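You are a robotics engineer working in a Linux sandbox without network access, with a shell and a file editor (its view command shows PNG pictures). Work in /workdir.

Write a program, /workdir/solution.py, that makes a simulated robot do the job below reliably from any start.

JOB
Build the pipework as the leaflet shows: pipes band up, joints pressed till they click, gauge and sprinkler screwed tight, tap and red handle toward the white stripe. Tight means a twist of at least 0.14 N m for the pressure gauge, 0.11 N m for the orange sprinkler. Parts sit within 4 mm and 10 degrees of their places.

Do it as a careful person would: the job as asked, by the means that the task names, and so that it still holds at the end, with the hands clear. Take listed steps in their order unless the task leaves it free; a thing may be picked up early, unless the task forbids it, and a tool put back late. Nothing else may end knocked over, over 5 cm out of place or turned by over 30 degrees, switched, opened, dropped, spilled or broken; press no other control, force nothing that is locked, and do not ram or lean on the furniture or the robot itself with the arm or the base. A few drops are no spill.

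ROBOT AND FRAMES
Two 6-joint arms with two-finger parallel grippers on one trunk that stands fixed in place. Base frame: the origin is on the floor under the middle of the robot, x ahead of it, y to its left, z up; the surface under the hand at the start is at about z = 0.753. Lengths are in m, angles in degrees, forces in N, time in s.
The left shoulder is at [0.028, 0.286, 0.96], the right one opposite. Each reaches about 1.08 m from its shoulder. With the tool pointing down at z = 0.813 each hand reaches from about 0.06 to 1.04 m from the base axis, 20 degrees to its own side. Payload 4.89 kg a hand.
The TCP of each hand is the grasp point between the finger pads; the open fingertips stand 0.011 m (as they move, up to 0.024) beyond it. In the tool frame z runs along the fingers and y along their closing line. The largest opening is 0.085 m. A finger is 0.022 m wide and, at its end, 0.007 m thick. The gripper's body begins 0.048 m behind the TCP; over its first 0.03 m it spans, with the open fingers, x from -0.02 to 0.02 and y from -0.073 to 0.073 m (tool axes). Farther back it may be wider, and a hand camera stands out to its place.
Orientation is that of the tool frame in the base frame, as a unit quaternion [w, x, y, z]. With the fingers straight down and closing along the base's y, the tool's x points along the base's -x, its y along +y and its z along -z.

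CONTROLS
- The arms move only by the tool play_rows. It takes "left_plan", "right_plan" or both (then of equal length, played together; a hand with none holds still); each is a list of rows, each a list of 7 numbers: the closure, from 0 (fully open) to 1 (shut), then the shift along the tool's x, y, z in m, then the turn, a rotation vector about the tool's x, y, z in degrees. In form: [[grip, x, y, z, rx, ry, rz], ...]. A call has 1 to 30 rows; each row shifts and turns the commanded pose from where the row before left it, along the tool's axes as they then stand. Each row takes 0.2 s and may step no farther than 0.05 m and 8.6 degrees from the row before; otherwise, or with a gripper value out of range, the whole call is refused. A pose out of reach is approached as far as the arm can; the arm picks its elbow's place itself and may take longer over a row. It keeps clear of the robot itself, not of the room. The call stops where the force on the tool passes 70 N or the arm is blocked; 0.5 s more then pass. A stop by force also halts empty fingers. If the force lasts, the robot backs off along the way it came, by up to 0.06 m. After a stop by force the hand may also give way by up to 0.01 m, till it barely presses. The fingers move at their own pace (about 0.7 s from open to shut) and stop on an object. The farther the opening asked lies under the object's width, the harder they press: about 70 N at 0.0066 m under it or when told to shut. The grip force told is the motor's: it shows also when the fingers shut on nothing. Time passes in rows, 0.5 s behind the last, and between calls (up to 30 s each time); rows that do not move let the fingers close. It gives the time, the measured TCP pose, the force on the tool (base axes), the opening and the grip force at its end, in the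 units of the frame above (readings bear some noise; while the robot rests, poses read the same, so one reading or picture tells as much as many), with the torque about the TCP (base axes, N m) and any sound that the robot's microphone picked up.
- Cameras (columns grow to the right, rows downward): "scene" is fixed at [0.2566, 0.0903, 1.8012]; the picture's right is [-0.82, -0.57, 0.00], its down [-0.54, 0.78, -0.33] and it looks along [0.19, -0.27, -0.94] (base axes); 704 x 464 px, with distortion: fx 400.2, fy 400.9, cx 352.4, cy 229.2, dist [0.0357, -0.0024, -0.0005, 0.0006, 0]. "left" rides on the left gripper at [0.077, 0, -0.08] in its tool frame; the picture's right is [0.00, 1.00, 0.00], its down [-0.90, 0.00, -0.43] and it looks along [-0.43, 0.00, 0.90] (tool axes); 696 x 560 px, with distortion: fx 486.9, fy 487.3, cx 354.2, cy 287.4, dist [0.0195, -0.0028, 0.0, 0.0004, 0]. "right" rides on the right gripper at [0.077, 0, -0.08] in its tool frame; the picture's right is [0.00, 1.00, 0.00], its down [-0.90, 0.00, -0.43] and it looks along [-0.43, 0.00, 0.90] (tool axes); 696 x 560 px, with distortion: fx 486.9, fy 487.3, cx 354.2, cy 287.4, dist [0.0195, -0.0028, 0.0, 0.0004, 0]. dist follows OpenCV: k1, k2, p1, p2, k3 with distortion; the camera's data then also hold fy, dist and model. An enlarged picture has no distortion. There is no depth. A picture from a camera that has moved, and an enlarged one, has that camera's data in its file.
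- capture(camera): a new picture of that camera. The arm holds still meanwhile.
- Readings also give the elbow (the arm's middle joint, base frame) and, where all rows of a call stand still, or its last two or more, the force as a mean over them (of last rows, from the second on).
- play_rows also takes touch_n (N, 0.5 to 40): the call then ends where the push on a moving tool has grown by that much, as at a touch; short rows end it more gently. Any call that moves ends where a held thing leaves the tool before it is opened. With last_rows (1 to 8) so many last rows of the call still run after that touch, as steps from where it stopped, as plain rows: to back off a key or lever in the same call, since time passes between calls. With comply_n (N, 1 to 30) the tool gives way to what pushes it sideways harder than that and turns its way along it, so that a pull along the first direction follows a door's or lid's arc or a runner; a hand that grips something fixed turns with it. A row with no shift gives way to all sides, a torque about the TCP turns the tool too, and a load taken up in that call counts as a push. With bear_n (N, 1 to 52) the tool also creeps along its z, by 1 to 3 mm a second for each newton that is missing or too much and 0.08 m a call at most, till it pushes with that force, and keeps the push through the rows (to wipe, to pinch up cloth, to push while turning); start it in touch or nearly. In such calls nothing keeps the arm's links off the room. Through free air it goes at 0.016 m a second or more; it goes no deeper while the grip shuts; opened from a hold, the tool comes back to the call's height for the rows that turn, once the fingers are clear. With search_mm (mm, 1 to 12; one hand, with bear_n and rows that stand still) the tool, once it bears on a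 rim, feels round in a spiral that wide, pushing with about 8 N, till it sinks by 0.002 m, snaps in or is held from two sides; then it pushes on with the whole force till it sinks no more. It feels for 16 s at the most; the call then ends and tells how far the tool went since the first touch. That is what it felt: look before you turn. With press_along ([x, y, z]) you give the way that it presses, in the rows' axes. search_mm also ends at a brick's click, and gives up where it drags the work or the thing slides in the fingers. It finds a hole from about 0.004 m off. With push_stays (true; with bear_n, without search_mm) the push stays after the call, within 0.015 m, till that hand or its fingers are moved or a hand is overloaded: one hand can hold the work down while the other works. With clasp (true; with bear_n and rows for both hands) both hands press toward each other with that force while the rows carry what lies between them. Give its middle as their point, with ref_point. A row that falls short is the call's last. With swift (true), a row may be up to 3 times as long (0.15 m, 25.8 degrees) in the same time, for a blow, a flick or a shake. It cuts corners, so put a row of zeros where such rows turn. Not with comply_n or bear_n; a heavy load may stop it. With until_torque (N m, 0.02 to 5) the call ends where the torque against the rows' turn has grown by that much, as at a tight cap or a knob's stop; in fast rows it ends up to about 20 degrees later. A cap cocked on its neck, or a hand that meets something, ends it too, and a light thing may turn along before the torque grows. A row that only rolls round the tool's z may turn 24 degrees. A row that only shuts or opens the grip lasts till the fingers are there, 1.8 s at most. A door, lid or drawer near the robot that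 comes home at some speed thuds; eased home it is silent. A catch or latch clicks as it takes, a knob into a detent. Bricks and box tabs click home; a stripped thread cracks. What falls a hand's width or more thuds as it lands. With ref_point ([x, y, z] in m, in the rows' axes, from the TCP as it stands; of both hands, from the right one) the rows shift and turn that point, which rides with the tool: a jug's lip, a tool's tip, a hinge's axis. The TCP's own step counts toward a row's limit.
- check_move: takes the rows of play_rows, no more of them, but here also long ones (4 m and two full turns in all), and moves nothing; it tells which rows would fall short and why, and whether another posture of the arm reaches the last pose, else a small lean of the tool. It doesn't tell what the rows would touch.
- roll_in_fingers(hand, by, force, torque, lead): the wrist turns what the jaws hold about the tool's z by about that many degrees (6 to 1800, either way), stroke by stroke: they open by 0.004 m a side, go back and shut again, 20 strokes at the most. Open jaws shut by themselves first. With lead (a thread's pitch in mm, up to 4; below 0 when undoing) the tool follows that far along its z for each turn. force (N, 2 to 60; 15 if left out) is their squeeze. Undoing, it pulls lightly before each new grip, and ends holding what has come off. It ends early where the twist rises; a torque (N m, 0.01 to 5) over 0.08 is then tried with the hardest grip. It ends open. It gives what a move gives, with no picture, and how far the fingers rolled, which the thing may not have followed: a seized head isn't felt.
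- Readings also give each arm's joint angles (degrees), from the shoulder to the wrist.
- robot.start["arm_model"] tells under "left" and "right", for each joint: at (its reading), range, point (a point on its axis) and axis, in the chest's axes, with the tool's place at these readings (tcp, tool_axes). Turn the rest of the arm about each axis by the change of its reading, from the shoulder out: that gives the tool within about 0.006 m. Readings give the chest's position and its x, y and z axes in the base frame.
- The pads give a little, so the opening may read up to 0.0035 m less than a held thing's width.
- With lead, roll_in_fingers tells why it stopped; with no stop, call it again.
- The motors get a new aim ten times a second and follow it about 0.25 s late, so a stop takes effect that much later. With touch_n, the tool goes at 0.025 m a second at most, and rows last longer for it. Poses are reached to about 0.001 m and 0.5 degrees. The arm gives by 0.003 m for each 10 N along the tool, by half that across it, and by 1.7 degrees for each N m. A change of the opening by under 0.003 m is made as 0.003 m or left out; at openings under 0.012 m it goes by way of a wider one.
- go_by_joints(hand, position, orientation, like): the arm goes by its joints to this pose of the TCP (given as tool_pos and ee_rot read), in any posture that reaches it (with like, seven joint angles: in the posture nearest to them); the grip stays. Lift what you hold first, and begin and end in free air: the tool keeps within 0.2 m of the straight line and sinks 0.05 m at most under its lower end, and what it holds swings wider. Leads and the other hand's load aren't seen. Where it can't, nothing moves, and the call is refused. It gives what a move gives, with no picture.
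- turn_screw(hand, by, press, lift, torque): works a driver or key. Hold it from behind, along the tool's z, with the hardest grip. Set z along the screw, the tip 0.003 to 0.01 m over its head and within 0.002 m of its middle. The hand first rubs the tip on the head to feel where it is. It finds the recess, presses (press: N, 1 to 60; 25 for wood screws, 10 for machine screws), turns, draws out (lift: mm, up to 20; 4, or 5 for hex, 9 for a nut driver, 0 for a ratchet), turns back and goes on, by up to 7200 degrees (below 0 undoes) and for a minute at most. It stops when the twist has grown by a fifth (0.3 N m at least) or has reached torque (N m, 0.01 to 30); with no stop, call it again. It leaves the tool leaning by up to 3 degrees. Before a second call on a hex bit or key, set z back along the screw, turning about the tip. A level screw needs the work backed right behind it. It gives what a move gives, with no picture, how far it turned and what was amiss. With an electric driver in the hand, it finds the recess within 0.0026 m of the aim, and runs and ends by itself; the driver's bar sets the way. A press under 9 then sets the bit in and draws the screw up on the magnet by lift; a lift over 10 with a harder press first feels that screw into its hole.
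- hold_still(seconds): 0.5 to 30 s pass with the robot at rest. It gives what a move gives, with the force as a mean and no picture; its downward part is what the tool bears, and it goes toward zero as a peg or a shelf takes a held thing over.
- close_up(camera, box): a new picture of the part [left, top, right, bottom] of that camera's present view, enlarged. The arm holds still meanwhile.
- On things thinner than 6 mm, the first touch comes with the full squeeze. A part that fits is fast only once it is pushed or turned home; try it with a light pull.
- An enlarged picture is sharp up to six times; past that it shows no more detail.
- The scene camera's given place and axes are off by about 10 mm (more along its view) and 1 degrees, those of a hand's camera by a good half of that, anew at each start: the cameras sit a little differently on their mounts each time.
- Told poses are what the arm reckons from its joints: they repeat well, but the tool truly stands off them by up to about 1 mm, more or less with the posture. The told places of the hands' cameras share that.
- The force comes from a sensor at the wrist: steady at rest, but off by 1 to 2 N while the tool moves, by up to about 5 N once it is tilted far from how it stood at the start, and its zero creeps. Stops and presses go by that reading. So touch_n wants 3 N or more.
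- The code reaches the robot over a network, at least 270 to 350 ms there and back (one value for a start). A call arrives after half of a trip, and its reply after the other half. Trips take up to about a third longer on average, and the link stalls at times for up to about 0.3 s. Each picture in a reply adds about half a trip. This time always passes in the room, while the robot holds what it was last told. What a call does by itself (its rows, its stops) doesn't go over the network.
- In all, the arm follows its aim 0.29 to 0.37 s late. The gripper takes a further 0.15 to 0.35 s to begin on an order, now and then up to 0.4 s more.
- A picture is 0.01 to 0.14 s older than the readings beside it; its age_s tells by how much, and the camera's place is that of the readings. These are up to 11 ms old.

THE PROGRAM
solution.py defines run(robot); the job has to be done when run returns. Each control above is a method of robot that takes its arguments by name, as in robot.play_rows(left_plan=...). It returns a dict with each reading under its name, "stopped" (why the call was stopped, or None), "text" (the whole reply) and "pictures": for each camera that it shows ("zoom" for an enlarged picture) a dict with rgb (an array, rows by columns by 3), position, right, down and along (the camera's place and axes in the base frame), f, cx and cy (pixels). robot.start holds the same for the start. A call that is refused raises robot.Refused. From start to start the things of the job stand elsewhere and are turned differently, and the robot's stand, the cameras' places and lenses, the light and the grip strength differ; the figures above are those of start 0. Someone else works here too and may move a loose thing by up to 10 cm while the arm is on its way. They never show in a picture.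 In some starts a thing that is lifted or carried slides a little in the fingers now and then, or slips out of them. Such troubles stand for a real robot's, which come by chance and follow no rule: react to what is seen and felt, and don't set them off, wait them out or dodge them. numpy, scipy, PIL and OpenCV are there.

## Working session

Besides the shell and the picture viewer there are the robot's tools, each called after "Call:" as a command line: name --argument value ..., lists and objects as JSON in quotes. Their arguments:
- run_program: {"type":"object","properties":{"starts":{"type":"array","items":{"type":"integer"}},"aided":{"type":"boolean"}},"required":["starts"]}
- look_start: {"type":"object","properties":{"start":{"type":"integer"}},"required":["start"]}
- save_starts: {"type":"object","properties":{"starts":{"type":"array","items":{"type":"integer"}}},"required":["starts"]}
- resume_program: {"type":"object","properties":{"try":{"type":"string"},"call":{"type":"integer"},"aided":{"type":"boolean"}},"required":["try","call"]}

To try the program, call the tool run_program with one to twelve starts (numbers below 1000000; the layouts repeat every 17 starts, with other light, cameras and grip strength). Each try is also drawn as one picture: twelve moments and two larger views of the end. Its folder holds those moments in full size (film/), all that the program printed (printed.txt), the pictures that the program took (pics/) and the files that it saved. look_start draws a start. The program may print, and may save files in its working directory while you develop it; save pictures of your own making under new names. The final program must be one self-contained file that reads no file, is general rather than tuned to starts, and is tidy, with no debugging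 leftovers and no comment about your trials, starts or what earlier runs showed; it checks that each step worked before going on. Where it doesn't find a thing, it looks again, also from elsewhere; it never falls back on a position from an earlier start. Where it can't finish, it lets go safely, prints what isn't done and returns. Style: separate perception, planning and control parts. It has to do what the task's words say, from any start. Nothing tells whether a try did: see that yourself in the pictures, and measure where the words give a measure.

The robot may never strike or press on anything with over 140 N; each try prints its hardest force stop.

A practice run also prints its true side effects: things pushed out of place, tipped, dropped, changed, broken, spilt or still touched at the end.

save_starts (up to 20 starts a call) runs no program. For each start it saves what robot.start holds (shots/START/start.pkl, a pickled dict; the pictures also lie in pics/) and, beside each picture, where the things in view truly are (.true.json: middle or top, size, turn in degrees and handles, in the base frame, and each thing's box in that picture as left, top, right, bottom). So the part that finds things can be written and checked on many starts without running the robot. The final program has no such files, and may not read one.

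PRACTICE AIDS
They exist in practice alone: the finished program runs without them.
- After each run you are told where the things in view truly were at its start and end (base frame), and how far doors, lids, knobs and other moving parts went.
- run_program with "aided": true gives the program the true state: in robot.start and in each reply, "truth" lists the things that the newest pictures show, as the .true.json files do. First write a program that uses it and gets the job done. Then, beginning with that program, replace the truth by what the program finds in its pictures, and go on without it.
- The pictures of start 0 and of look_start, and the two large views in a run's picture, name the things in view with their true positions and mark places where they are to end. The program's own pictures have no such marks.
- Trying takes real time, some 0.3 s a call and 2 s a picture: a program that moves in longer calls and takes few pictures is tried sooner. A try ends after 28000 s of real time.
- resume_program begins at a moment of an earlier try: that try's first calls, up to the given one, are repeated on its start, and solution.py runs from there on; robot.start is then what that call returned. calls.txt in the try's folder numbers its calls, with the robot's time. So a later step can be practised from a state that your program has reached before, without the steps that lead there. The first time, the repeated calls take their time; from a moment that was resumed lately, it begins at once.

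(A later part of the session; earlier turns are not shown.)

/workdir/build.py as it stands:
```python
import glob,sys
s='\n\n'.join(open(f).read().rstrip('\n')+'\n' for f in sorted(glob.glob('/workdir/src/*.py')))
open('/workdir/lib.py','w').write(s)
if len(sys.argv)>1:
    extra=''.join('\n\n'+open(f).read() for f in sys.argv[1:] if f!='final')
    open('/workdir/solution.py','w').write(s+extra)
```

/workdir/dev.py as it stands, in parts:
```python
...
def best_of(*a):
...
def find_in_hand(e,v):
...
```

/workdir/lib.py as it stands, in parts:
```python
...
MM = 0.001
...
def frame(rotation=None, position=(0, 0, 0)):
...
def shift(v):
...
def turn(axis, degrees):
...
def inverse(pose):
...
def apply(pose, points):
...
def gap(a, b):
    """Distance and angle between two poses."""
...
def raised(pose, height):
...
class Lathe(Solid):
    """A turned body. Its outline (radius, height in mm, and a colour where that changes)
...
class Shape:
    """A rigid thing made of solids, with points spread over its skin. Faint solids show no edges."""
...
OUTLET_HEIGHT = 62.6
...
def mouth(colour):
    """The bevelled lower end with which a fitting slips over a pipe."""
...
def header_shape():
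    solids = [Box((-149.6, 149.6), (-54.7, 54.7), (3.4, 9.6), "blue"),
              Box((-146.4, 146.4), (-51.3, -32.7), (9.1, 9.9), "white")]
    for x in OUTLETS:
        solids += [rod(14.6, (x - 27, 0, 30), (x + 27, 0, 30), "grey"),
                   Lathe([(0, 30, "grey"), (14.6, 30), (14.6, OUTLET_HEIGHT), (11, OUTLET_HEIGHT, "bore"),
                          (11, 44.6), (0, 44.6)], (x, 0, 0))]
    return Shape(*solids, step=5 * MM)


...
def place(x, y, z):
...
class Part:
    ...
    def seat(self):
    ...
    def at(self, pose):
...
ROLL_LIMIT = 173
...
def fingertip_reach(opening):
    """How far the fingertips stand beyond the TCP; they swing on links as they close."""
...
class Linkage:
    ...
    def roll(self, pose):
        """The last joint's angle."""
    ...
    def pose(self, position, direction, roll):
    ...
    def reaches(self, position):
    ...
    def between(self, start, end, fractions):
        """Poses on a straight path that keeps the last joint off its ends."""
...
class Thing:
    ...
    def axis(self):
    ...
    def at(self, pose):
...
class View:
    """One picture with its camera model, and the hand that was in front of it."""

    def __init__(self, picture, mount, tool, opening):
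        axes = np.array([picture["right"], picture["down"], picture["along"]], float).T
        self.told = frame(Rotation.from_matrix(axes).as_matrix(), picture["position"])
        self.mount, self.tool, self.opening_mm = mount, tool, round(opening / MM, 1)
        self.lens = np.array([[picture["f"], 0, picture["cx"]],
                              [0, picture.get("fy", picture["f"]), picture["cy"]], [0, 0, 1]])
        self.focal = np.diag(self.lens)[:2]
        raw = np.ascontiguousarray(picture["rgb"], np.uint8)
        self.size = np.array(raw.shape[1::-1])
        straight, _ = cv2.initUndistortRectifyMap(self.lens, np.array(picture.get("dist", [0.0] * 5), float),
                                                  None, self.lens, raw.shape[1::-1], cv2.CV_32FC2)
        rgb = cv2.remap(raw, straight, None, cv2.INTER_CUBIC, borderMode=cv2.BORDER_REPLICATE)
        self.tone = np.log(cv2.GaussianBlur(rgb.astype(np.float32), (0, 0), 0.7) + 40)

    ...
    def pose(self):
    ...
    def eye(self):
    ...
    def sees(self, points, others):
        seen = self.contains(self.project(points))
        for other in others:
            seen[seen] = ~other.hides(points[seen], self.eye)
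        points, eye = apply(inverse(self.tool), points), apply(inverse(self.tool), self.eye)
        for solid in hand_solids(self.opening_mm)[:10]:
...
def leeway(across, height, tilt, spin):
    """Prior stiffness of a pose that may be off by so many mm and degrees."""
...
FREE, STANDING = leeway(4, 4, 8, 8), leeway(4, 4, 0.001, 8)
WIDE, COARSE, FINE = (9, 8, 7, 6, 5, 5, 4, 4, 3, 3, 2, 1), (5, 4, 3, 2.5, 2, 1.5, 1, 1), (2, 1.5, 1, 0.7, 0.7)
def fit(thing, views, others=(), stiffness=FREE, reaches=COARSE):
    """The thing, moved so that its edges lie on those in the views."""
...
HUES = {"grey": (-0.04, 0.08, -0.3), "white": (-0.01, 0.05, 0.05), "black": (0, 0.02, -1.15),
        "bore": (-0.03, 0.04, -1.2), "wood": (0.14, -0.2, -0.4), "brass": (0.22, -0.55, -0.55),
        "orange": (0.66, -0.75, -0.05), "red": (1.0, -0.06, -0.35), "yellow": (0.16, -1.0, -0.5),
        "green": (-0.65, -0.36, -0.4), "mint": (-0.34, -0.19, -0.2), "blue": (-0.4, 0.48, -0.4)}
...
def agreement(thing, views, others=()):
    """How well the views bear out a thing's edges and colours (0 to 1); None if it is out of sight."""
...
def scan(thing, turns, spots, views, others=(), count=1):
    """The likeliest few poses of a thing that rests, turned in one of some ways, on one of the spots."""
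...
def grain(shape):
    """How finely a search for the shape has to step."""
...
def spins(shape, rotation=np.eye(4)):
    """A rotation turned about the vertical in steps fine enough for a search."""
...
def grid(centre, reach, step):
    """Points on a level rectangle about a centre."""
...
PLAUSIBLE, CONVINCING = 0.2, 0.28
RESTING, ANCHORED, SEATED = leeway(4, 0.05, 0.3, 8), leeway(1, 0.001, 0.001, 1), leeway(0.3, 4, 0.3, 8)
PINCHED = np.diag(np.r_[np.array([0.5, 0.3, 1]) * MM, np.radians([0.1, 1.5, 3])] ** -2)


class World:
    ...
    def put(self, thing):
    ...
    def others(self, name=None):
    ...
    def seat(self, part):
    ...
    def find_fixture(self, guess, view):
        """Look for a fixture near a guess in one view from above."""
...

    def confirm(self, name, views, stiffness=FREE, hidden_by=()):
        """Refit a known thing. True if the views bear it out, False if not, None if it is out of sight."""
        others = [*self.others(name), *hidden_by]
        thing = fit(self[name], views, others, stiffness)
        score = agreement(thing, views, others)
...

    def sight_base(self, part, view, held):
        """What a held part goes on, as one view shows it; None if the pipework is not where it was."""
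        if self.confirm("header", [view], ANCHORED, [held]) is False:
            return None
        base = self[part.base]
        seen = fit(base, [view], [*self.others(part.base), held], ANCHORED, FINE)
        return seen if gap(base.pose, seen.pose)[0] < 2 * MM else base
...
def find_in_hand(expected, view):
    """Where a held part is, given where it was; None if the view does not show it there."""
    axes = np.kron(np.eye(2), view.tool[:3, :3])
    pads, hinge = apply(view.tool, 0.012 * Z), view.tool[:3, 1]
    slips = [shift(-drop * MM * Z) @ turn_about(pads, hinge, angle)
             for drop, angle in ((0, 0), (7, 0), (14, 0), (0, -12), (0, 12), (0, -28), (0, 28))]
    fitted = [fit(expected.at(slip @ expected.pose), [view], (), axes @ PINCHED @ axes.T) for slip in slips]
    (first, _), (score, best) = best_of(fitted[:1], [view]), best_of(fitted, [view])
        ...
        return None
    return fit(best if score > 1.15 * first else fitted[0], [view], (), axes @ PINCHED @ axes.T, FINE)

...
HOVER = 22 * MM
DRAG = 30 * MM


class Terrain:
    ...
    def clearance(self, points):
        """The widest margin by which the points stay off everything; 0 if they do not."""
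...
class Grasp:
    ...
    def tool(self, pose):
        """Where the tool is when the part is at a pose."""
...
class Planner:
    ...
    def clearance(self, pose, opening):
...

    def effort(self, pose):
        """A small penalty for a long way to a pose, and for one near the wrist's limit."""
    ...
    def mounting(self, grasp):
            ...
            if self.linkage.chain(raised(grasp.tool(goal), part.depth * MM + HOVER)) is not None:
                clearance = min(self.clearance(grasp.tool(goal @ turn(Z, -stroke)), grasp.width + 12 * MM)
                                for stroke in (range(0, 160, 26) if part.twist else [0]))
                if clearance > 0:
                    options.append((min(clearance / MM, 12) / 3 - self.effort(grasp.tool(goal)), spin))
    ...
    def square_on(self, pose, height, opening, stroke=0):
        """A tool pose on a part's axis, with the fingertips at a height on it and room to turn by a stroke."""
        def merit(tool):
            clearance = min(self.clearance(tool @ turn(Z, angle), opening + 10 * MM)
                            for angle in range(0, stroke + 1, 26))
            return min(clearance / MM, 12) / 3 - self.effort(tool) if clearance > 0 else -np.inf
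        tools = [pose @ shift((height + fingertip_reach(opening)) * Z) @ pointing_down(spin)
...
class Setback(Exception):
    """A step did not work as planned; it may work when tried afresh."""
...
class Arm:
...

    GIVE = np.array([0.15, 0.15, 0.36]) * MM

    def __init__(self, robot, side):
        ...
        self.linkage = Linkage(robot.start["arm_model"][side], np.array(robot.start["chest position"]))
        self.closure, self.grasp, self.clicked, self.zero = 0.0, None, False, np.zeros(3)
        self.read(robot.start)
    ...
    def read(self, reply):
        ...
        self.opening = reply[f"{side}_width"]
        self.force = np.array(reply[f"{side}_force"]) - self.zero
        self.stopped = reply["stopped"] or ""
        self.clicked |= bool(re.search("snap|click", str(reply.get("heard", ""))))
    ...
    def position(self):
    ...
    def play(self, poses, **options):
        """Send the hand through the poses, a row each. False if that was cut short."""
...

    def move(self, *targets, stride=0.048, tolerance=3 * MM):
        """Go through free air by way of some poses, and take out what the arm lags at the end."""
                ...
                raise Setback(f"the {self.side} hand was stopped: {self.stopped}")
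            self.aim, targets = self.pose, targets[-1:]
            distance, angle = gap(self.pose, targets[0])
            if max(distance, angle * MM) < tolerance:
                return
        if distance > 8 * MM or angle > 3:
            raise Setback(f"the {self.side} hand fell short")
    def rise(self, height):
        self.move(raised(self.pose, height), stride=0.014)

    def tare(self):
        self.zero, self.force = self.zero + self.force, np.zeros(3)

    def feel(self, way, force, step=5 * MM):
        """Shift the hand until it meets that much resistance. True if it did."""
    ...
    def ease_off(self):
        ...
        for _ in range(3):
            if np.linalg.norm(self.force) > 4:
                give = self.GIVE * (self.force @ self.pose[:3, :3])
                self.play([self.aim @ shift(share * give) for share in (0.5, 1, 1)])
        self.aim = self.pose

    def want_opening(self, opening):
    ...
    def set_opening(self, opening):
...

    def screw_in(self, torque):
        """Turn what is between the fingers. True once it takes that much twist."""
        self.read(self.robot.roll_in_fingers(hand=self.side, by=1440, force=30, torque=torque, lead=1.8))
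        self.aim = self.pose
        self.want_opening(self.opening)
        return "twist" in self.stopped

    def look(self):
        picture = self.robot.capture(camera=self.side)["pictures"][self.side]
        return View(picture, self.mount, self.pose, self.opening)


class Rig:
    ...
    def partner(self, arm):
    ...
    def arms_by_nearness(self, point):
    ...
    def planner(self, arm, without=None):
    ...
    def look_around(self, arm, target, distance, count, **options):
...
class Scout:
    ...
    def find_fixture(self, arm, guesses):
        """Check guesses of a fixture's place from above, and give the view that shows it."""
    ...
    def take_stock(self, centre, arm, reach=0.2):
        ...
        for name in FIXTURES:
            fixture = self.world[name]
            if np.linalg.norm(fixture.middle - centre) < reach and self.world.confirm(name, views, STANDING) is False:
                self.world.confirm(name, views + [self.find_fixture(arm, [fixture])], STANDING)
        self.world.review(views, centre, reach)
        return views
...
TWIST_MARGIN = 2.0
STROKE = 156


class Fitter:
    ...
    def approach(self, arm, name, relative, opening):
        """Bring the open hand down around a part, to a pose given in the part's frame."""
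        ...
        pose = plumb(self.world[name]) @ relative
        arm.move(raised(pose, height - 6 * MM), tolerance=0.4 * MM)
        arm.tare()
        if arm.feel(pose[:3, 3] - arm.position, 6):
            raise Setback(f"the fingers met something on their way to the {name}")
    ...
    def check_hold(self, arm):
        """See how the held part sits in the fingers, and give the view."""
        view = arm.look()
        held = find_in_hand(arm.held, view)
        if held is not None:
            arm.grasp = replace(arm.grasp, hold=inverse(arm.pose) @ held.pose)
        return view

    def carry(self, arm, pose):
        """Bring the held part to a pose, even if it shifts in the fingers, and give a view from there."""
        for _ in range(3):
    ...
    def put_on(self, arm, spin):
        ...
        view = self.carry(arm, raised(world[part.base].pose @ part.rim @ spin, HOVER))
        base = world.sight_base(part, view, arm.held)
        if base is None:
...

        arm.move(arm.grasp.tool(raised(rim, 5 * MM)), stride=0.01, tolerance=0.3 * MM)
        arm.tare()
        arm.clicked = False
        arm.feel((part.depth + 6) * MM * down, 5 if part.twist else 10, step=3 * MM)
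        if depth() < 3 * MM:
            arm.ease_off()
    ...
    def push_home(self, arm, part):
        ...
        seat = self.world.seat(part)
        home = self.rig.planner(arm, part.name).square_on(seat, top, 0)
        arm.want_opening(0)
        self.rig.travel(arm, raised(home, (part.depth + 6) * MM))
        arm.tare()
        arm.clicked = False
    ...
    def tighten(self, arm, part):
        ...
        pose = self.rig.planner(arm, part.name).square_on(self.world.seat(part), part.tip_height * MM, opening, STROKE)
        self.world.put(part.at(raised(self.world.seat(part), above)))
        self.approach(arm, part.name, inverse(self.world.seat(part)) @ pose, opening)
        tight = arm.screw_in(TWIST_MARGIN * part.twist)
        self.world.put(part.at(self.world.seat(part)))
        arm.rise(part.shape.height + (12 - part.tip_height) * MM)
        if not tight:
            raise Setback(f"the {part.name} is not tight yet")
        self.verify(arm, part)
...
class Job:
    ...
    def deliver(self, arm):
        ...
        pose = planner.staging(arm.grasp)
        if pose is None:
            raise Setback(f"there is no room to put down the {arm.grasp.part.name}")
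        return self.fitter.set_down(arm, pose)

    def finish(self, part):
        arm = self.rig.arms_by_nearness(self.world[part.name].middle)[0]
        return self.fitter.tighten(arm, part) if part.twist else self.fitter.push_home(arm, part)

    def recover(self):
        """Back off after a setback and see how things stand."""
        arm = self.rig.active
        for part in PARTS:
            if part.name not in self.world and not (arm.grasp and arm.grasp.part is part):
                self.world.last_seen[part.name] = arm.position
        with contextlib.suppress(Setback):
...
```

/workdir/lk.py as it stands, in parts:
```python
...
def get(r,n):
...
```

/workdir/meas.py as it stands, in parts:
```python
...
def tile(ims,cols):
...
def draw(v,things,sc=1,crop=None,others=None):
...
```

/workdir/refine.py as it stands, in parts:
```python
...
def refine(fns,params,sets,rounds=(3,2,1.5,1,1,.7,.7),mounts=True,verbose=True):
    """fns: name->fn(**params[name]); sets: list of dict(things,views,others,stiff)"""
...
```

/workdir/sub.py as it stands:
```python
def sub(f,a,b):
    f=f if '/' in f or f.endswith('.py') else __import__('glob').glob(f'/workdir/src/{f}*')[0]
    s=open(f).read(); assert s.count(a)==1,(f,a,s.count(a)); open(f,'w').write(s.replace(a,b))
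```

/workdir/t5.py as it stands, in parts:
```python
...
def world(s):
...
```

```bash
cd /workdir && cat > /tmp/e1.py <<'E'
import sys; sys.path.insert(0,'/workdir')
from sub import sub
# --- arm
sub('60','GIVE = np.array([0.15, 0.15, 0.36]) * MM','GIVE = np.array([0.13, 0.13, 0.41]) * MM')
sub('60','''        self.force = np.array(reply[f"{side}_force"]) - self.zero
''','''        self.force, self.torque = np.array([reply[f"{side}_force"], reply[f"{side}_wrist_torque"]]) - self.zero
''')
sub('60','''0.0, None, False, np.zeros(3)''','''0.0, None, False, np.zeros((2, 3))''')
sub('60','''    def move(self, *targets, stride=0.048, tolerance=3 * MM):''','''    def move(self, *targets, stride=0.048):''')
sub('60','''            self.aim, targets = self.pose, targets[-1:]
            distance, angle = gap(self.pose, targets[0])
            if max(distance, angle * MM) < tolerance:
                return
''','''            distance, angle = gap(self.pose, self.aim)
            if distance < 1.5 * MM and angle < 1:
                self.aim, = self.linkage.between(self.aim, self.pose, [0.4])
                return
            self.aim, targets = self.pose, targets[-1:]
''')
sub('60','self.move(raised(self.pose, height), stride=0.014)','self.move(raised(self.aim, height), stride=0.014)')
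sub('60','''        self.zero, self.force = self.zero + self.force, np.zeros(3)
''','''        self.zero = self.zero + (self.force, self.torque)
        self.force, self.torque = np.zeros((2, 3))
''')
sub('60','''            if np.linalg.norm(self.force) > 4:
                give = self.GIVE * (self.force @ self.pose[:3, :3])
                self.play([self.aim @ shift(share * give) for share in (0.5, 1, 1)])
        self.aim = self.pose
''','''            if np.linalg.norm(self.force) > 5:
                give = self.GIVE * (self.force @ self.pose[:3, :3])
                self.play([self.aim @ shift(share * give) for share in (0.5, 1, 1)])
                self.aim = self.pose
''')
sub('60','''    def screw_in(self, torque):
        """Turn what is between the fingers. True once it takes that much twist."""
        self.read(self.robot.roll_in_fingers(hand=self.side, by=1440, force=30, torque=torque, lead=1.8))
        self.aim = self.pose
        self.want_opening(self.opening)
        return "twist" in self.stopped

    def look(self):
        picture = self.robot.capture(camera=self.side)["pictures"][self.side]
        return View(picture, self.mount, self.pose, self.opening)
''','''    def run_down(self):
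        """Spin what is between the fingers down its thread until it begins to bind, and turn back empty."""
        start = self.aim
        for _ in range(2):
            self.read(self.robot.roll_in_fingers(hand=self.side, by=1800, force=10, torque=0.06, lead=1.8))
            if self.stopped:
                break
        self.aim = self.pose
        self.want_opening(self.opening)
        self.move(raised(start, self.position[2] - start[2, 3]))

    def wring(self, torque):
        """Turn what is gripped by small steps until it takes a torque or runs free; give the twist reached."""
        for step in range(30):
            self.play([self.aim @ turn(Z, angle) for angle in (1, 2)])
            twist = -self.torque @ self.pose[:3, 2]
            if twist > torque or (step > 4 and twist < 0.04):
                break
        return twist

    def look(self):
        picture = self.robot.capture(camera=self.side)["pictures"][self.side]
        return View(picture, self.mount, self.pose, self.opening, [self.held] if self.grasp else [])
''')
# --- vision: the held part hides things
sub('30','''    """One picture with its camera model, and the hand that was in front of it."""

    def __init__(self, picture, mount, tool, opening):''','''    """One picture with its camera model, and the hand and its load that were in front of it."""

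    def __init__(self, picture, mount, tool, opening, load=()):''')
sub('30','''        self.mount, self.tool, self.opening_mm = mount, tool, round(opening / MM, 1)
''','''        self.mount, self.tool, self.opening_mm, self.load = mount, tool, round(opening / MM, 1), load
''')
sub('30','''        for other in others:
            seen[seen] = ~other.hides''','''        for other in (*others, *self.load):
            seen[seen] = ~other.hides''')
sub('40','''    def confirm(self, name, views, stiffness=FREE, hidden_by=()):''','''    def confirm(self, name, views, stiffness=FREE):''')
sub('40','''        others = [*self.others(name), *hidden_by]
''','''        others = self.others(name)
''')
sub('40','''    def sight_base(self, part, view, held):''','''    def follow_fixture(self, name, views):
        """Refit a fixture, and look around its place if it has been pushed or turned. False if that fails."""
        if self.confirm(name, views, SLIDING) is not False:
            return True
        fixture = self[name]
        turns = [rotation for rotation in spins(fixture.shape) if gap(rotation, fixture.pose)[1] < 50]
        guesses = scan(fixture, turns, grid(fixture.pose[:3, 3], 0.11, grain(fixture.shape)), views, count=5)
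        score, best = best_of([fit(guess.at(raised(guess.pose, (fixture.middle - guess.middle)[2])),
                                   views, (), SLIDING, WIDE) for guess in guesses], views)
        if score > PLAUSIBLE:
            self.put(best)
        return score > PLAUSIBLE and self.confirm(name, views, SLIDING)

    def sight_base(self, part, view):''')
sub('40','''        if self.confirm("header", [view], ANCHORED, [held]) is False:''','''        if self.confirm("header", [view], ANCHORED) is False:''')
sub('40','''fit(base, [view], [*self.others(part.base), held], ANCHORED, FINE)''','''fit(base, [view], self.others(part.base), ANCHORED, FINE)''')
sub('40','''RESTING, ANCHORED, SEATED = leeway(4, 0.05, 0.3, 8), leeway(1, 0.001, 0.001, 1), leeway(0.3, 4, 0.3, 8)
PINCHED = np.diag(np.r_[np.array([0.5, 0.3, 1]) * MM, np.radians([0.1, 1.5, 3])] ** -2)
''','''RESTING, SEATED = leeway(4, 0.05, 0.3, 8), leeway(0.3, 4, 0.3, 8)
SLIDING, ANCHORED = leeway(8, 0.001, 0.001, 8), leeway(1, 0.001, 0.001, 1)
PINCHED = np.diag(np.r_[np.array([0.03, 0.3, 1]) * MM, np.radians([0.1, 1.5, 3])] ** -2)
''')
sub('40','''    axes = np.kron(np.eye(2), view.tool[:3, :3])
    pads, hinge = apply(view.tool, 0.012 * Z), view.tool[:3, 1]
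''','''    points, tip = apply(inverse(view.tool), expected.points), fingertip_reach(view.opening_mm * MM)
    points = points[(np.abs(points[:, 0]) < 11 * MM) & (points[:, 2] < tip)]
    pads = apply(view.tool, points[np.abs(points[:, 1]) > np.abs(points[:, 1]).max() - 2 * MM].mean(0) * (1, 0, 1))
    at_pads = np.kron(np.eye(2), view.tool[:3, :3].T)
    at_pads[:3, 3:] = np.cross(pads - expected.middle, view.tool[:3, :3].T)
    stiffness, hinge = at_pads.T @ PINCHED @ at_pads, view.tool[:3, 1]
''')
sub('40','''[view], (), axes @ PINCHED @ axes.T) for slip''','''[view], (), stiffness) for slip''')
sub('40','''[view], (), axes @ PINCHED @ axes.T, FINE)''','''[view], (), stiffness, FINE)''')
sub('70','''        view = arm.look()
        held = find_in_hand(arm.held, view)
        if held is not None:
            arm.grasp = replace(arm.grasp, hold=inverse(arm.pose) @ held.pose)
        return view
''','''        view = arm.look()
        view.load = []
        held = find_in_hand(arm.held, view)
        if held is not None:
            arm.grasp = replace(arm.grasp, hold=inverse(arm.pose) @ held.pose)
        view.load = [arm.held]
        return view
''')
sub('70','world.sight_base(part, view, arm.held)','world.sight_base(part, view)')
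sub('70','''        arm.move(raised(pose, height - 6 * MM), tolerance=0.4 * MM)
        arm.tare()
        if arm.feel(pose[:3, 3] - arm.position, 6):''','''        arm.move(raised(pose, height - 6 * MM))
        arm.tare()
        if arm.feel(pose[:3, 3] - arm.aim[:3, 3], 6):''')
sub('70','''        arm.move(arm.grasp.tool(raised(rim, 5 * MM)), stride=0.01, tolerance=0.3 * MM)
        arm.tare()
        arm.clicked = False
        arm.feel((part.depth + 6) * MM * down, 5 if part.twist else 10, step=3 * MM)
''','''        arm.move(arm.grasp.tool(raised(rim, 5 * MM)), stride=0.01)
        arm.tare()
        arm.clicked = False
        home = arm.grasp.tool(rim @ place(0, 0, -part.depth - 1))
        arm.feel(home[:3, 3] - arm.aim[:3, 3], 5 if part.twist else 10, step=3 * MM)
''')
sub('70','''        self.world.put(part.at(raised(self.world.seat(part), above)))
        self.approach(arm, part.name, inverse(self.world.seat(part)) @ pose, opening)
        tight = arm.screw_in(TWIST_MARGIN * part.twist)
        self.world.put(part.at(self.world.seat(part)))
        arm.rise(part.shape.height + (12 - part.tip_height) * MM)
        if not tight:
''','''        if pose is None:
            raise Setback(f"there is no room to turn the {part.name}")
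        self.world.put(part.at(raised(self.world.seat(part), above)))
        self.approach(arm, part.name, inverse(self.world.seat(part)) @ pose, opening)
        arm.run_down()
        arm.tare()
        arm.set_opening(0)
        twist = arm.wring(TWIST_MARGIN * part.twist)
        arm.set_opening(opening)
        self.world.put(part.at(self.world.seat(part)))
        arm.rise(part.shape.height + (12 - part.tip_height) * MM)
        if twist < TWIST_MARGIN * part.twist:
''')
sub('70','''        home = self.rig.planner(arm, part.name).square_on(seat, top, 0)
''','''        home = self.rig.planner(arm, part.name).square_on(seat, top, 0)
        if home is None:
            raise Setback(f"there is no room to press the {part.name}")
''')
sub('70','''        arm = self.rig.arms_by_nearness(self.world[part.name].middle)[0]
        return self.fitter.tighten''','''        arm = self.rig.active
        if not arm.linkage.reaches(self.world[part.name].middle + 3 * HOVER * Z):
            arm = self.rig.partner(arm)
        return self.fitter.tighten''')
sub('70','''STROKE = 156
''','')
sub('50','''DRAG = 30 * MM
''','''DRAG = 30 * MM
STROKE = 156
''')
sub('50','''    def effort(self, pose):''','''    def turning_room(self, pose, opening, stroke):
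        """The least clearance while the hand turns through a stroke about its own axis."""
        if self.linkage.roll(pose) + stroke > ROLL_LIMIT - 8:
            return 0.0
        return min(self.clearance(pose @ turn(Z, angle), opening) for angle in range(0, stroke + 1, 26))

    def effort(self, pose):''')
sub('50','''                clearance = min(self.clearance(grasp.tool(goal @ turn(Z, -stroke)), grasp.width + 12 * MM)
                                for stroke in (range(0, 160, 26) if part.twist else [0]))
''','''                clearance = self.turning_room(grasp.tool(goal), grasp.width + 12 * MM, STROKE if part.twist else 0)
''')
sub('50','''            clearance = min(self.clearance(tool @ turn(Z, angle), opening + 10 * MM)
                            for angle in range(0, stroke + 1, 26))
''','''            clearance = self.turning_room(tool, opening + 10 * MM, stroke)
''')
sub('65','''            fixture = self.world[name]
            if np.linalg.norm(fixture.middle - centre) < reach and self.world.confirm(name, views, STANDING) is False:
                self.world.confirm(name, views + [self.find_fixture(arm, [fixture])], STANDING)
''','''            fixture = self.world[name]
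            if fixture.distance(centre[None])[0] < 0.07 and not self.world.follow_fixture(name, views):
                self.world.follow_fixture(name, self.rig.look_around(arm, fixture.middle, 0.42, 3, pitches=(15, 5)))
''')
sub('20','''(14.6, OUTLET_HEIGHT), (11, OUTLET_HEIGHT, "bore"),
                          (11, 44.6), (0, 44.6)], (x, 0, 0))]''','''(14.6, OUTLET_HEIGHT), (12.2, OUTLET_HEIGHT, "bevel"),
                          (11, OUTLET_HEIGHT - 2, "bore"), (11, 44.6), (0, 44.6)], (x, 0, 0))]''')
E
python3 /tmp/e1.py && python3 build.py dev.py && W=220 ./lg 015_start11 255 277; W=220 ./lg 015_start2 0 500 | grep -A12 tighten | grep -E "tighten|force"
```

```text
255 545 . r 2 [646.5 -127.3 829.7] j6 4 w59.2 F [0 0 1] T [-0.03 0.12 -0.01] 
256 547 . r 5 {touch_n: 6} [647.5 -127.9 805.9] j6 4 w59.2 F [0 0 -1] T [-0.07 0.12 0.01] 
257 549 . r 2 [647.4 -127.8 806.0] j6 4 w44.9 F [0 0 -1] T [-0.05 0.09 0.01] 
258 551 . r 4 [647.7 -128.5 833.9] j6 4 w44.9 F [0 0 -2] T [-0.05 0.05 -0.01] 
258 551 put_on gauge home tcp z 915.8
259 555 . r 12 [658.2 83.3 949.7] j6 13 w44.9 F [0 0 -2] T [0.01 0.08 -0.01] 
260 555 in hand gauge 0.74 mid[-0.3 0.4 0.1] foot[-0.4 0.4 0.1] rot[0 -0.2 0] [657.8 83.9 928.9] t0 err[-0.2 0.9 -0.1] T0
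260 555 confirm header True 0.61 [625.0 101.9 786.4] t0 err[0 0.9 1.4] T0
260 555 sight_base [-0.5 -0.3 0 0 0 0]
261 557 . r 3 [659.3 84.0 933.6] j6 13 w44.9 F [0 0 -1] T [-0.05 0.07 0.02] 
262 558 . r 2 [659.4 83.9 933.5] j6 13 w44.9 F [0 0 -1] T [-0.04 0.10 0] 
263 560 . r 7 {touch_n: 5} [659.5 83.5 923.0] j6 13 w44.9 F [0 0 1] T [-0.11 0.02 0] STOP6 touch 
264 564 . r 15 {bear_n: 6} [658.6 83.1 922.6] j6 133 w44.9 F [0 -3 5] T [-0.16 0.02 0.05] 
265 566 . r 3 [658.3 83.2 922.6] j6 133 w44.9 F [1 -2 2] T [-0.11 0.02 0.04] 
266 568 . r 2 [657.8 84.1 921.2] j6 133 w59.2 F [0 0 1] T [-0.06 0.09 0.01] 
267 570 . r 5 [658.2 85.1 955.5] j6 133 w59.6 F [0 0 1] T [-0.01 0.04 -0.01] 
267 570 tighten gauge left
268 575 . r 21 [388.1 -428.5 1198.0] j6 -2 w59.2 F [0 1 1] T [-0.10 0.02 -0.01] 
269 576 . r 2 [386.0 -426.0 1200] j6 -1 w59.2 F [0 0 1] T [-0.06 0.04 0] 
270 581 . l 17 [658.0 84.0 952.8] j6 5 w55.2 F [0 0 0] T [-0.06 0.01 -0.02] 
271 581 confirm gauge True 0.73 [657.1 83.2 901.7] t1 err[-1.9 -0.8 0.7] T0
272 583 . l 2 [657.3 83.4 947.8] j6 6 w55.2 F [0 0 0] T [-0.11 -0.02 -0.01] 
273 584 . l 2 [657.2 83.3 946.9] j6 6 w55.2 F [0 0 0] T [-0.10 -0.01 -0.02] 
274 586 . l 6 {touch_n: 6} [656.4 82.9 920.9] j6 6 w55.2 F [0 0 0] T [-0.02 -0.01 -0.01] 
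275 666 . l 0 {by: 1440, force: 30, torque: 0.28, lead: 1.8} [658.5 82.8 916.0] j6 -12 w64.5 F [1 0 0] T [-0.02 0.06 -0.01] the twist at the wrist rose to the torque asked for 
276 668 . l 5 [658.4 82.8 949.3] j6 -12 w64.5 F [0 0 -1] T [-0.04 0.03 -0.02] 
277 668 confirm gauge True 0.80 [658.7 83.5 895.5] t0 err[-0.3 -0.5 -0.5] T0
277 668 build gauge misfit [1.0 0.4 0.2]
277 668 pick yellow pipe left merit 7.0 slant 0 w 21.6 open 36
251 552 tighten gauge left
258 644 . l 0 {by: 1440, force: 30, torque: 0.28, lead: 1.8} [473.0 17.9 918.8] j6 -9 w65.2 F [-1 0 0] T [0.03 -0.13 0.01] the twist at the wrist rose to the torque asked for 
317 765 tighten sprinkler left
325 859 . l 0 {by: 1440, force: 30, torque: 0.22, lead: 1.8} [489.8 91.1 1012.8] j6 -93 w43.7 F [0 0 0] T [-0.01 -0.11 0.02] the twist at the wrist rose to the torque asked for 
```

```bash
cd /workdir && cat > /tmp/e2.py <<'E'
import sys; sys.path.insert(0,'/workdir')
from sub import sub
sub('60','self.move(raised(start, self.position[2] - start[2, 3]))','self.move(frame(start[:3, :3], self.position))')
sub('70','def approach(self, arm, name, relative, opening):','def approach(self, arm, name, relative, opening, stiffness=RESTING):')
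sub('70','confirm(name, [arm.look()], RESTING)','confirm(name, [arm.look()], stiffness)')
sub('70','inverse(self.world.seat(part)) @ pose, opening)','inverse(self.world.seat(part)) @ pose, opening, SEATED)')
E
python3 /tmp/e2.py && python3 build.py dev.py && ./lg 015_start2 120 260 q | grep -E "socket" ; rm -f v/a.jpg; python3 lk.py 015_start2:24:socket:5:130 015_start2:22:socket:5:130 015_start2:119:socket:5:130 015_start2:146:socket:1.7:130 015_start2:153:h:1.5:130 015_start2:164:socket:1.5:130 2>&1 | tail -1
```

```text
121 271 find_in_holders socket False 0 
121 271 find_loose socket True 0.32 [629.9 -238.1 784.1] t0 err[-0.1 0.9 -1.9] T0
140 312 examine socket
145 326 confirm socket True 0.39 [629.3 -238.0 784.9] t1 err[-0.7 1.0 -1.1] T0
145 326 find_loose socket True 0.39 [629.4 -238.0 784.9] t0 err[-0.6 1.0 -1.1] T0
145 326 pick socket right merit 6.7 slant 0 w 30.8 open 45
147 331 confirm socket True 0.24 [629.4 -238.0 784.9] t1 err[-0.6 1.0 -1.1] T0
152 340 put_on socket home tcp z 884.8
154 345 in hand socket 0.53 mid[0 -0.2 -0.2] foot[-0.2 -0.2 -0.2] rot[0.1 -0.5 0] [473.8 17.2 911.8] t0 err[-0.2 0.2 -1.2] T0
164 363 confirm socket True 0.51 [473.2 18.0 871.4] t0 err[-0.8 0 -0.6] T0
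164 363 build socket misfit [0.2 -0.2 0.5]
KeyError: 'socket'
```

```bash
cd /workdir && rm -f v/a.jpg; python3 lk.py 015_start2:143:socket:3:150 015_start2:145:socket:3:150 015_start2:147:socket:1.9:150 015_start2:154:h:1.6:150 015_start2:164:socket:1.8:150 2>&1 | tail -1
```

```text
(no output)
```

View /workdir/v/a.jpg

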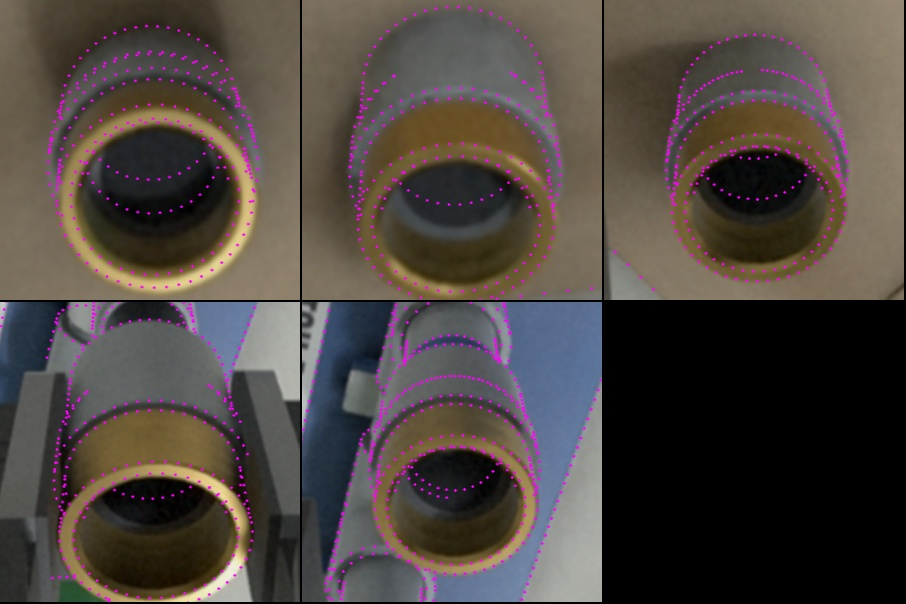

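```bash
cd /workdir && export OMP_NUM_THREADS=1 && cat > r9.py <<'E'
from refine import *
from lk import get
def sock(r0,r1,z1,rb,rc,ri,zi,zs,rs,H):
    return Shape(Lathe([(11,2.3,"bevel"),(13.2,0,"grey"),(r0,0),(r1,z1),(rb,z1,"brass"),(rb,H),(ri,H,"bevel"),(ri,zs),(rs,zs,"bore"),(11,18)]))
P={'socket':dict(r0=14.5,r1=15.3,z1=26.2,rb=13.7,rc=11,ri=11.2,zi=36,zs=26,rs=9.2,H=38)}
sets=[]
for r,ns in (('015_start2',(143,145,147)),('015_start2',(164,)),('015_start2',(154,))):
    G=[get(r,n) for n in ns];v,w,h,e=G[-1]
    t=w['socket'] if 'socket' in w else h
    sets.append(dict(things=[t],views=[g[0] for g in G],others=w.others('socket'),stiff=leeway(1,.02,.1,.1)))
import re
L=open('runs/015_start11/log.txt').read()
print(re.findall(r'\n *(\d+) +\d+ +(confirm socket|in hand socket|find_loose socket)',L))
refine({'socket':sock},P,sets,mounts=False)
ims=[]
for st in sets:
    t=st['things'][0]
    for v in st['views']:
        print(round(agreement(t,[v],st['others']),2),end=' ')
        sc=150*np.linalg.norm(v.eye-t.middle)/487/.026
        ims.append(draw(v,[t],sc,(t.middle,150),st['others']))
cv2.imwrite('v/a.jpg',tile(ims,3))
E
rm -f v/a.jpg; python3 r9.py
```

```text
[('24', 'find_loose socket'), ('155', 'confirm socket'), ('155', 'find_loose socket'), ('157', 'confirm socket'), ('164', 'in hand socket'), ('170', 'confirm socket'), ('178', 'confirm socket'), ('180', 'confirm socket'), ('187', 'in hand socket'), ('197', 'confirm socket')]
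socket r0=14.32(0.05) r1=15.06(0.04) z1=25.93(0.11) rb=13.66(0.02) rc=11.00(0.45) ri=11.49(0.03) zi=36.00(0.45) zs=25.18(0.12) rs=9.05(0.08) H=38.39(0.08)
quality [0.52 0.63 0.6 ]
0.34 0.5 0.27 0.54 0.31 
```

View /workdir/v/a.jpg

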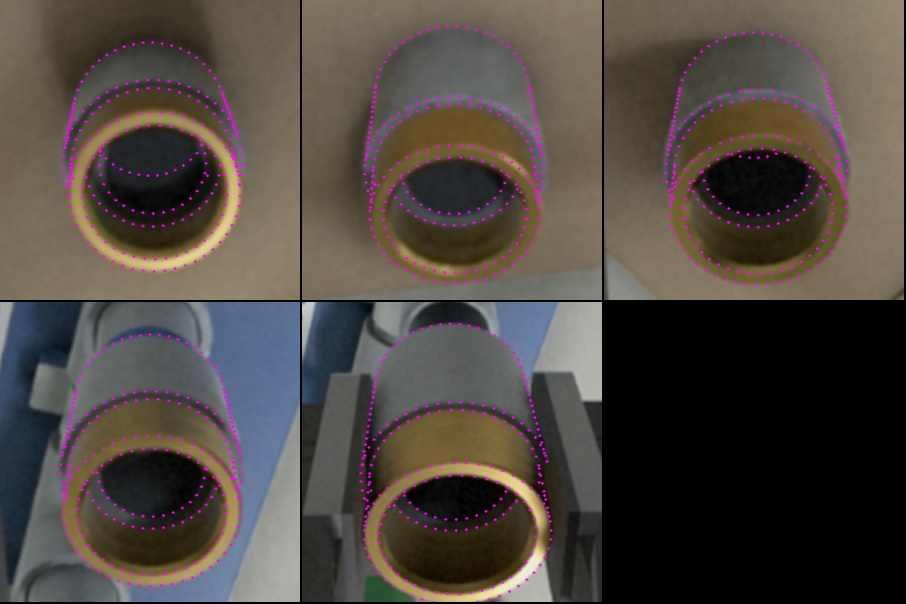

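```bash
cd /workdir && python3 - <<'E'
from sub import sub
sub('20','''SOCKET = Shape(Lathe([*mouth("grey"), (14.5, 16), (15.4, 18), (15.4, 26.2), (13.7, 26.2, "brass"),
                      (13.7, 38), (11.7, 38, "bevel"), (10.5, 36), (10.5, 18, "bore")]))''','''SOCKET = Shape(Lathe([*mouth("grey"), (15.2, 25.8), (13.7, 25.8, "brass"), (13.7, 38.2), (11.5, 38.2, "bevel"),
                      (11.5, 25.2), (9, 25.2, "bore"), (11, 18)]))''')
E
python3 build.py dev.py; cat t3.py; cat t4.py | head -40
```

```text
from data import *
import time,sys
G=pickle.load(open('gt.pkl','rb'))
for s in [int(a) for a in sys.argv[1:]] or STARTS:
    V,T,F=loadcal(s)
    for sd in ('left','right'): x=[v for v in V if v.side==sd and v.tag=='survey'];x[0].mount.balance(x)
    P={n:Thing(n,SH[n],G[s][n]) for n in SH};loose=['orange sprinkler','threaded socket','white reducer']
    known=F+[p for n,p in P.items() if n not in loose]
    line=f'{s:2d} '
    for n,p in P.items():
        if n in loose: continue
        vs=[v for v in V if v.tag==('pipes' if 'pipe' in n and 'cap' not in n else 'fit')][:3]
        oth=[k for k in known if k is not p]
        line+=f'{100*agreement(fit(p,vs,oth),vs,oth):.0f} '
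    vs=[v for v in V if v.tag=='fit'][:3]
    t0=time.time()
    for n in loose:
        g=grid(F[2].pose[:3,3],.24,3*MM);b=g+[0,0,.0108];b=b[F[2].distance(b)<.004];g=np.r_[g,b]
        for k in known: g=g[k.distance(g+[0,0,.008])>0]
        cs=[fit(c,vs,known) for c in scan(P[n],resting_turns(SH[n]),g,vs,known,count=6)]
        sc=[agreement(c,vs,known) or 0 for c in cs]
        ok=[np.linalg.norm(c.middle-P[n].middle)<.003 and angle_between(c.axis,P[n].axis)<8 for c in cs]
        line+='| '+' '.join(f'{100*a:.0f}'+('*' if o else f'({np.linalg.norm(c.middle-P[n].middle)/MM:.0f},{angle_between(c.axis,P[n].axis):.0f},{sum(len(v.outline(c,known)) for v in vs)})') for a,o,c in zip(sc,ok,cs) if o or a>.75*max(sc));known.append(P[n])
    print(line,f'{time.time()-t0:.1f}s')
from data import *
for s in STARTS:
    V,T,F=loadcal(s);B=F[2].pose
    a=unit((F[2].pose[:3,3]-F[1].pose[:3,3])*[1,1,0])
    vs=[v for v in V if v.side=='right' and v.tag in('survey','fit')]
    q,p,n=find_table_edge(vs,B[:3,3],a);q2=find_table_edge(vs,B[:3,3]-.2*a,a)[0]
    print(s,f'{q:.2f} {np.linalg.norm(p-B[:3,3])/MM:.0f} {heading(n)+90:.1f} row {heading(a)+90:.1f} board {heading(B[:3,0])+90:.1f} root gap {(p-[.06,-.42,0])@n:.3f}',end=' | ')
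```

```bash
cd /workdir && export OMP_NUM_THREADS=1 && python3 - <<'E'
from sub import sub
sub('35','''    expected = np.array(HUES[colour], np.float32)
    width = (0.15 if colour in ("bore", "black") else 0.05) + 0.27 * np.hypot(*expected[:2])
    return np.exp(-0.5 * (((hues - expected) / np.float32([width, width, 0.55])) ** 2).sum(-1))
''','''    expected, dark = np.array(HUES[colour], np.float32), colour in ("bore", "black")
    width = (0.15 if dark else 0.05) + 0.27 * np.hypot(*expected[:2])
    errors = (hues - expected) / np.float32([width, width, 0.55])
    errors[errors[:, 2] < 0, 2] *= 0.3 if dark else 0.75
    return np.exp(-0.5 * (errors ** 2).sum(1))
''')
sub('35','"""How well picture hues match a colour, 0 to 1."""','"""How well picture hues match a colour, 0 to 1; shade counts less against it than glare."""')
E
python3 build.py dev.py; python3 t3.py 0 1 2 4 7 9 11 13
```

```text
 0 59 60 57 67 54 45 46 45 55 64 | 37*| 42*| 46* 6.9s
 1 64 65 56 68 54 44 45 45 63 54 | 40*| 42*| 51* 6.7s
 2 56 54 50 64 51 25 48 45 61 66 | 59*| 32*| 62* 6.6s
 4 60 58 50 64 51 41 43 42 50 59 | 41*| 39*| 47* 39(232,111,214) 51(186,65,149) 6.8s
 7 54 55 50 63 52 34 48 47 62 69 | 34(5,16,387) 28(3,178,568)| 32*| 46* 6.9s
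 9 51 52 47 60 45 39 52 46 69 65 | 54*| 47*| 50* 40(329,147,139) 7.1s
11 59 59 53 68 54 39 49 48 70 67 | 39*| 44*| 65* 7.2s
13 56 59 53 61 48 43 49 48 67 70 | 51*| 58*| 64* 7.1s
```

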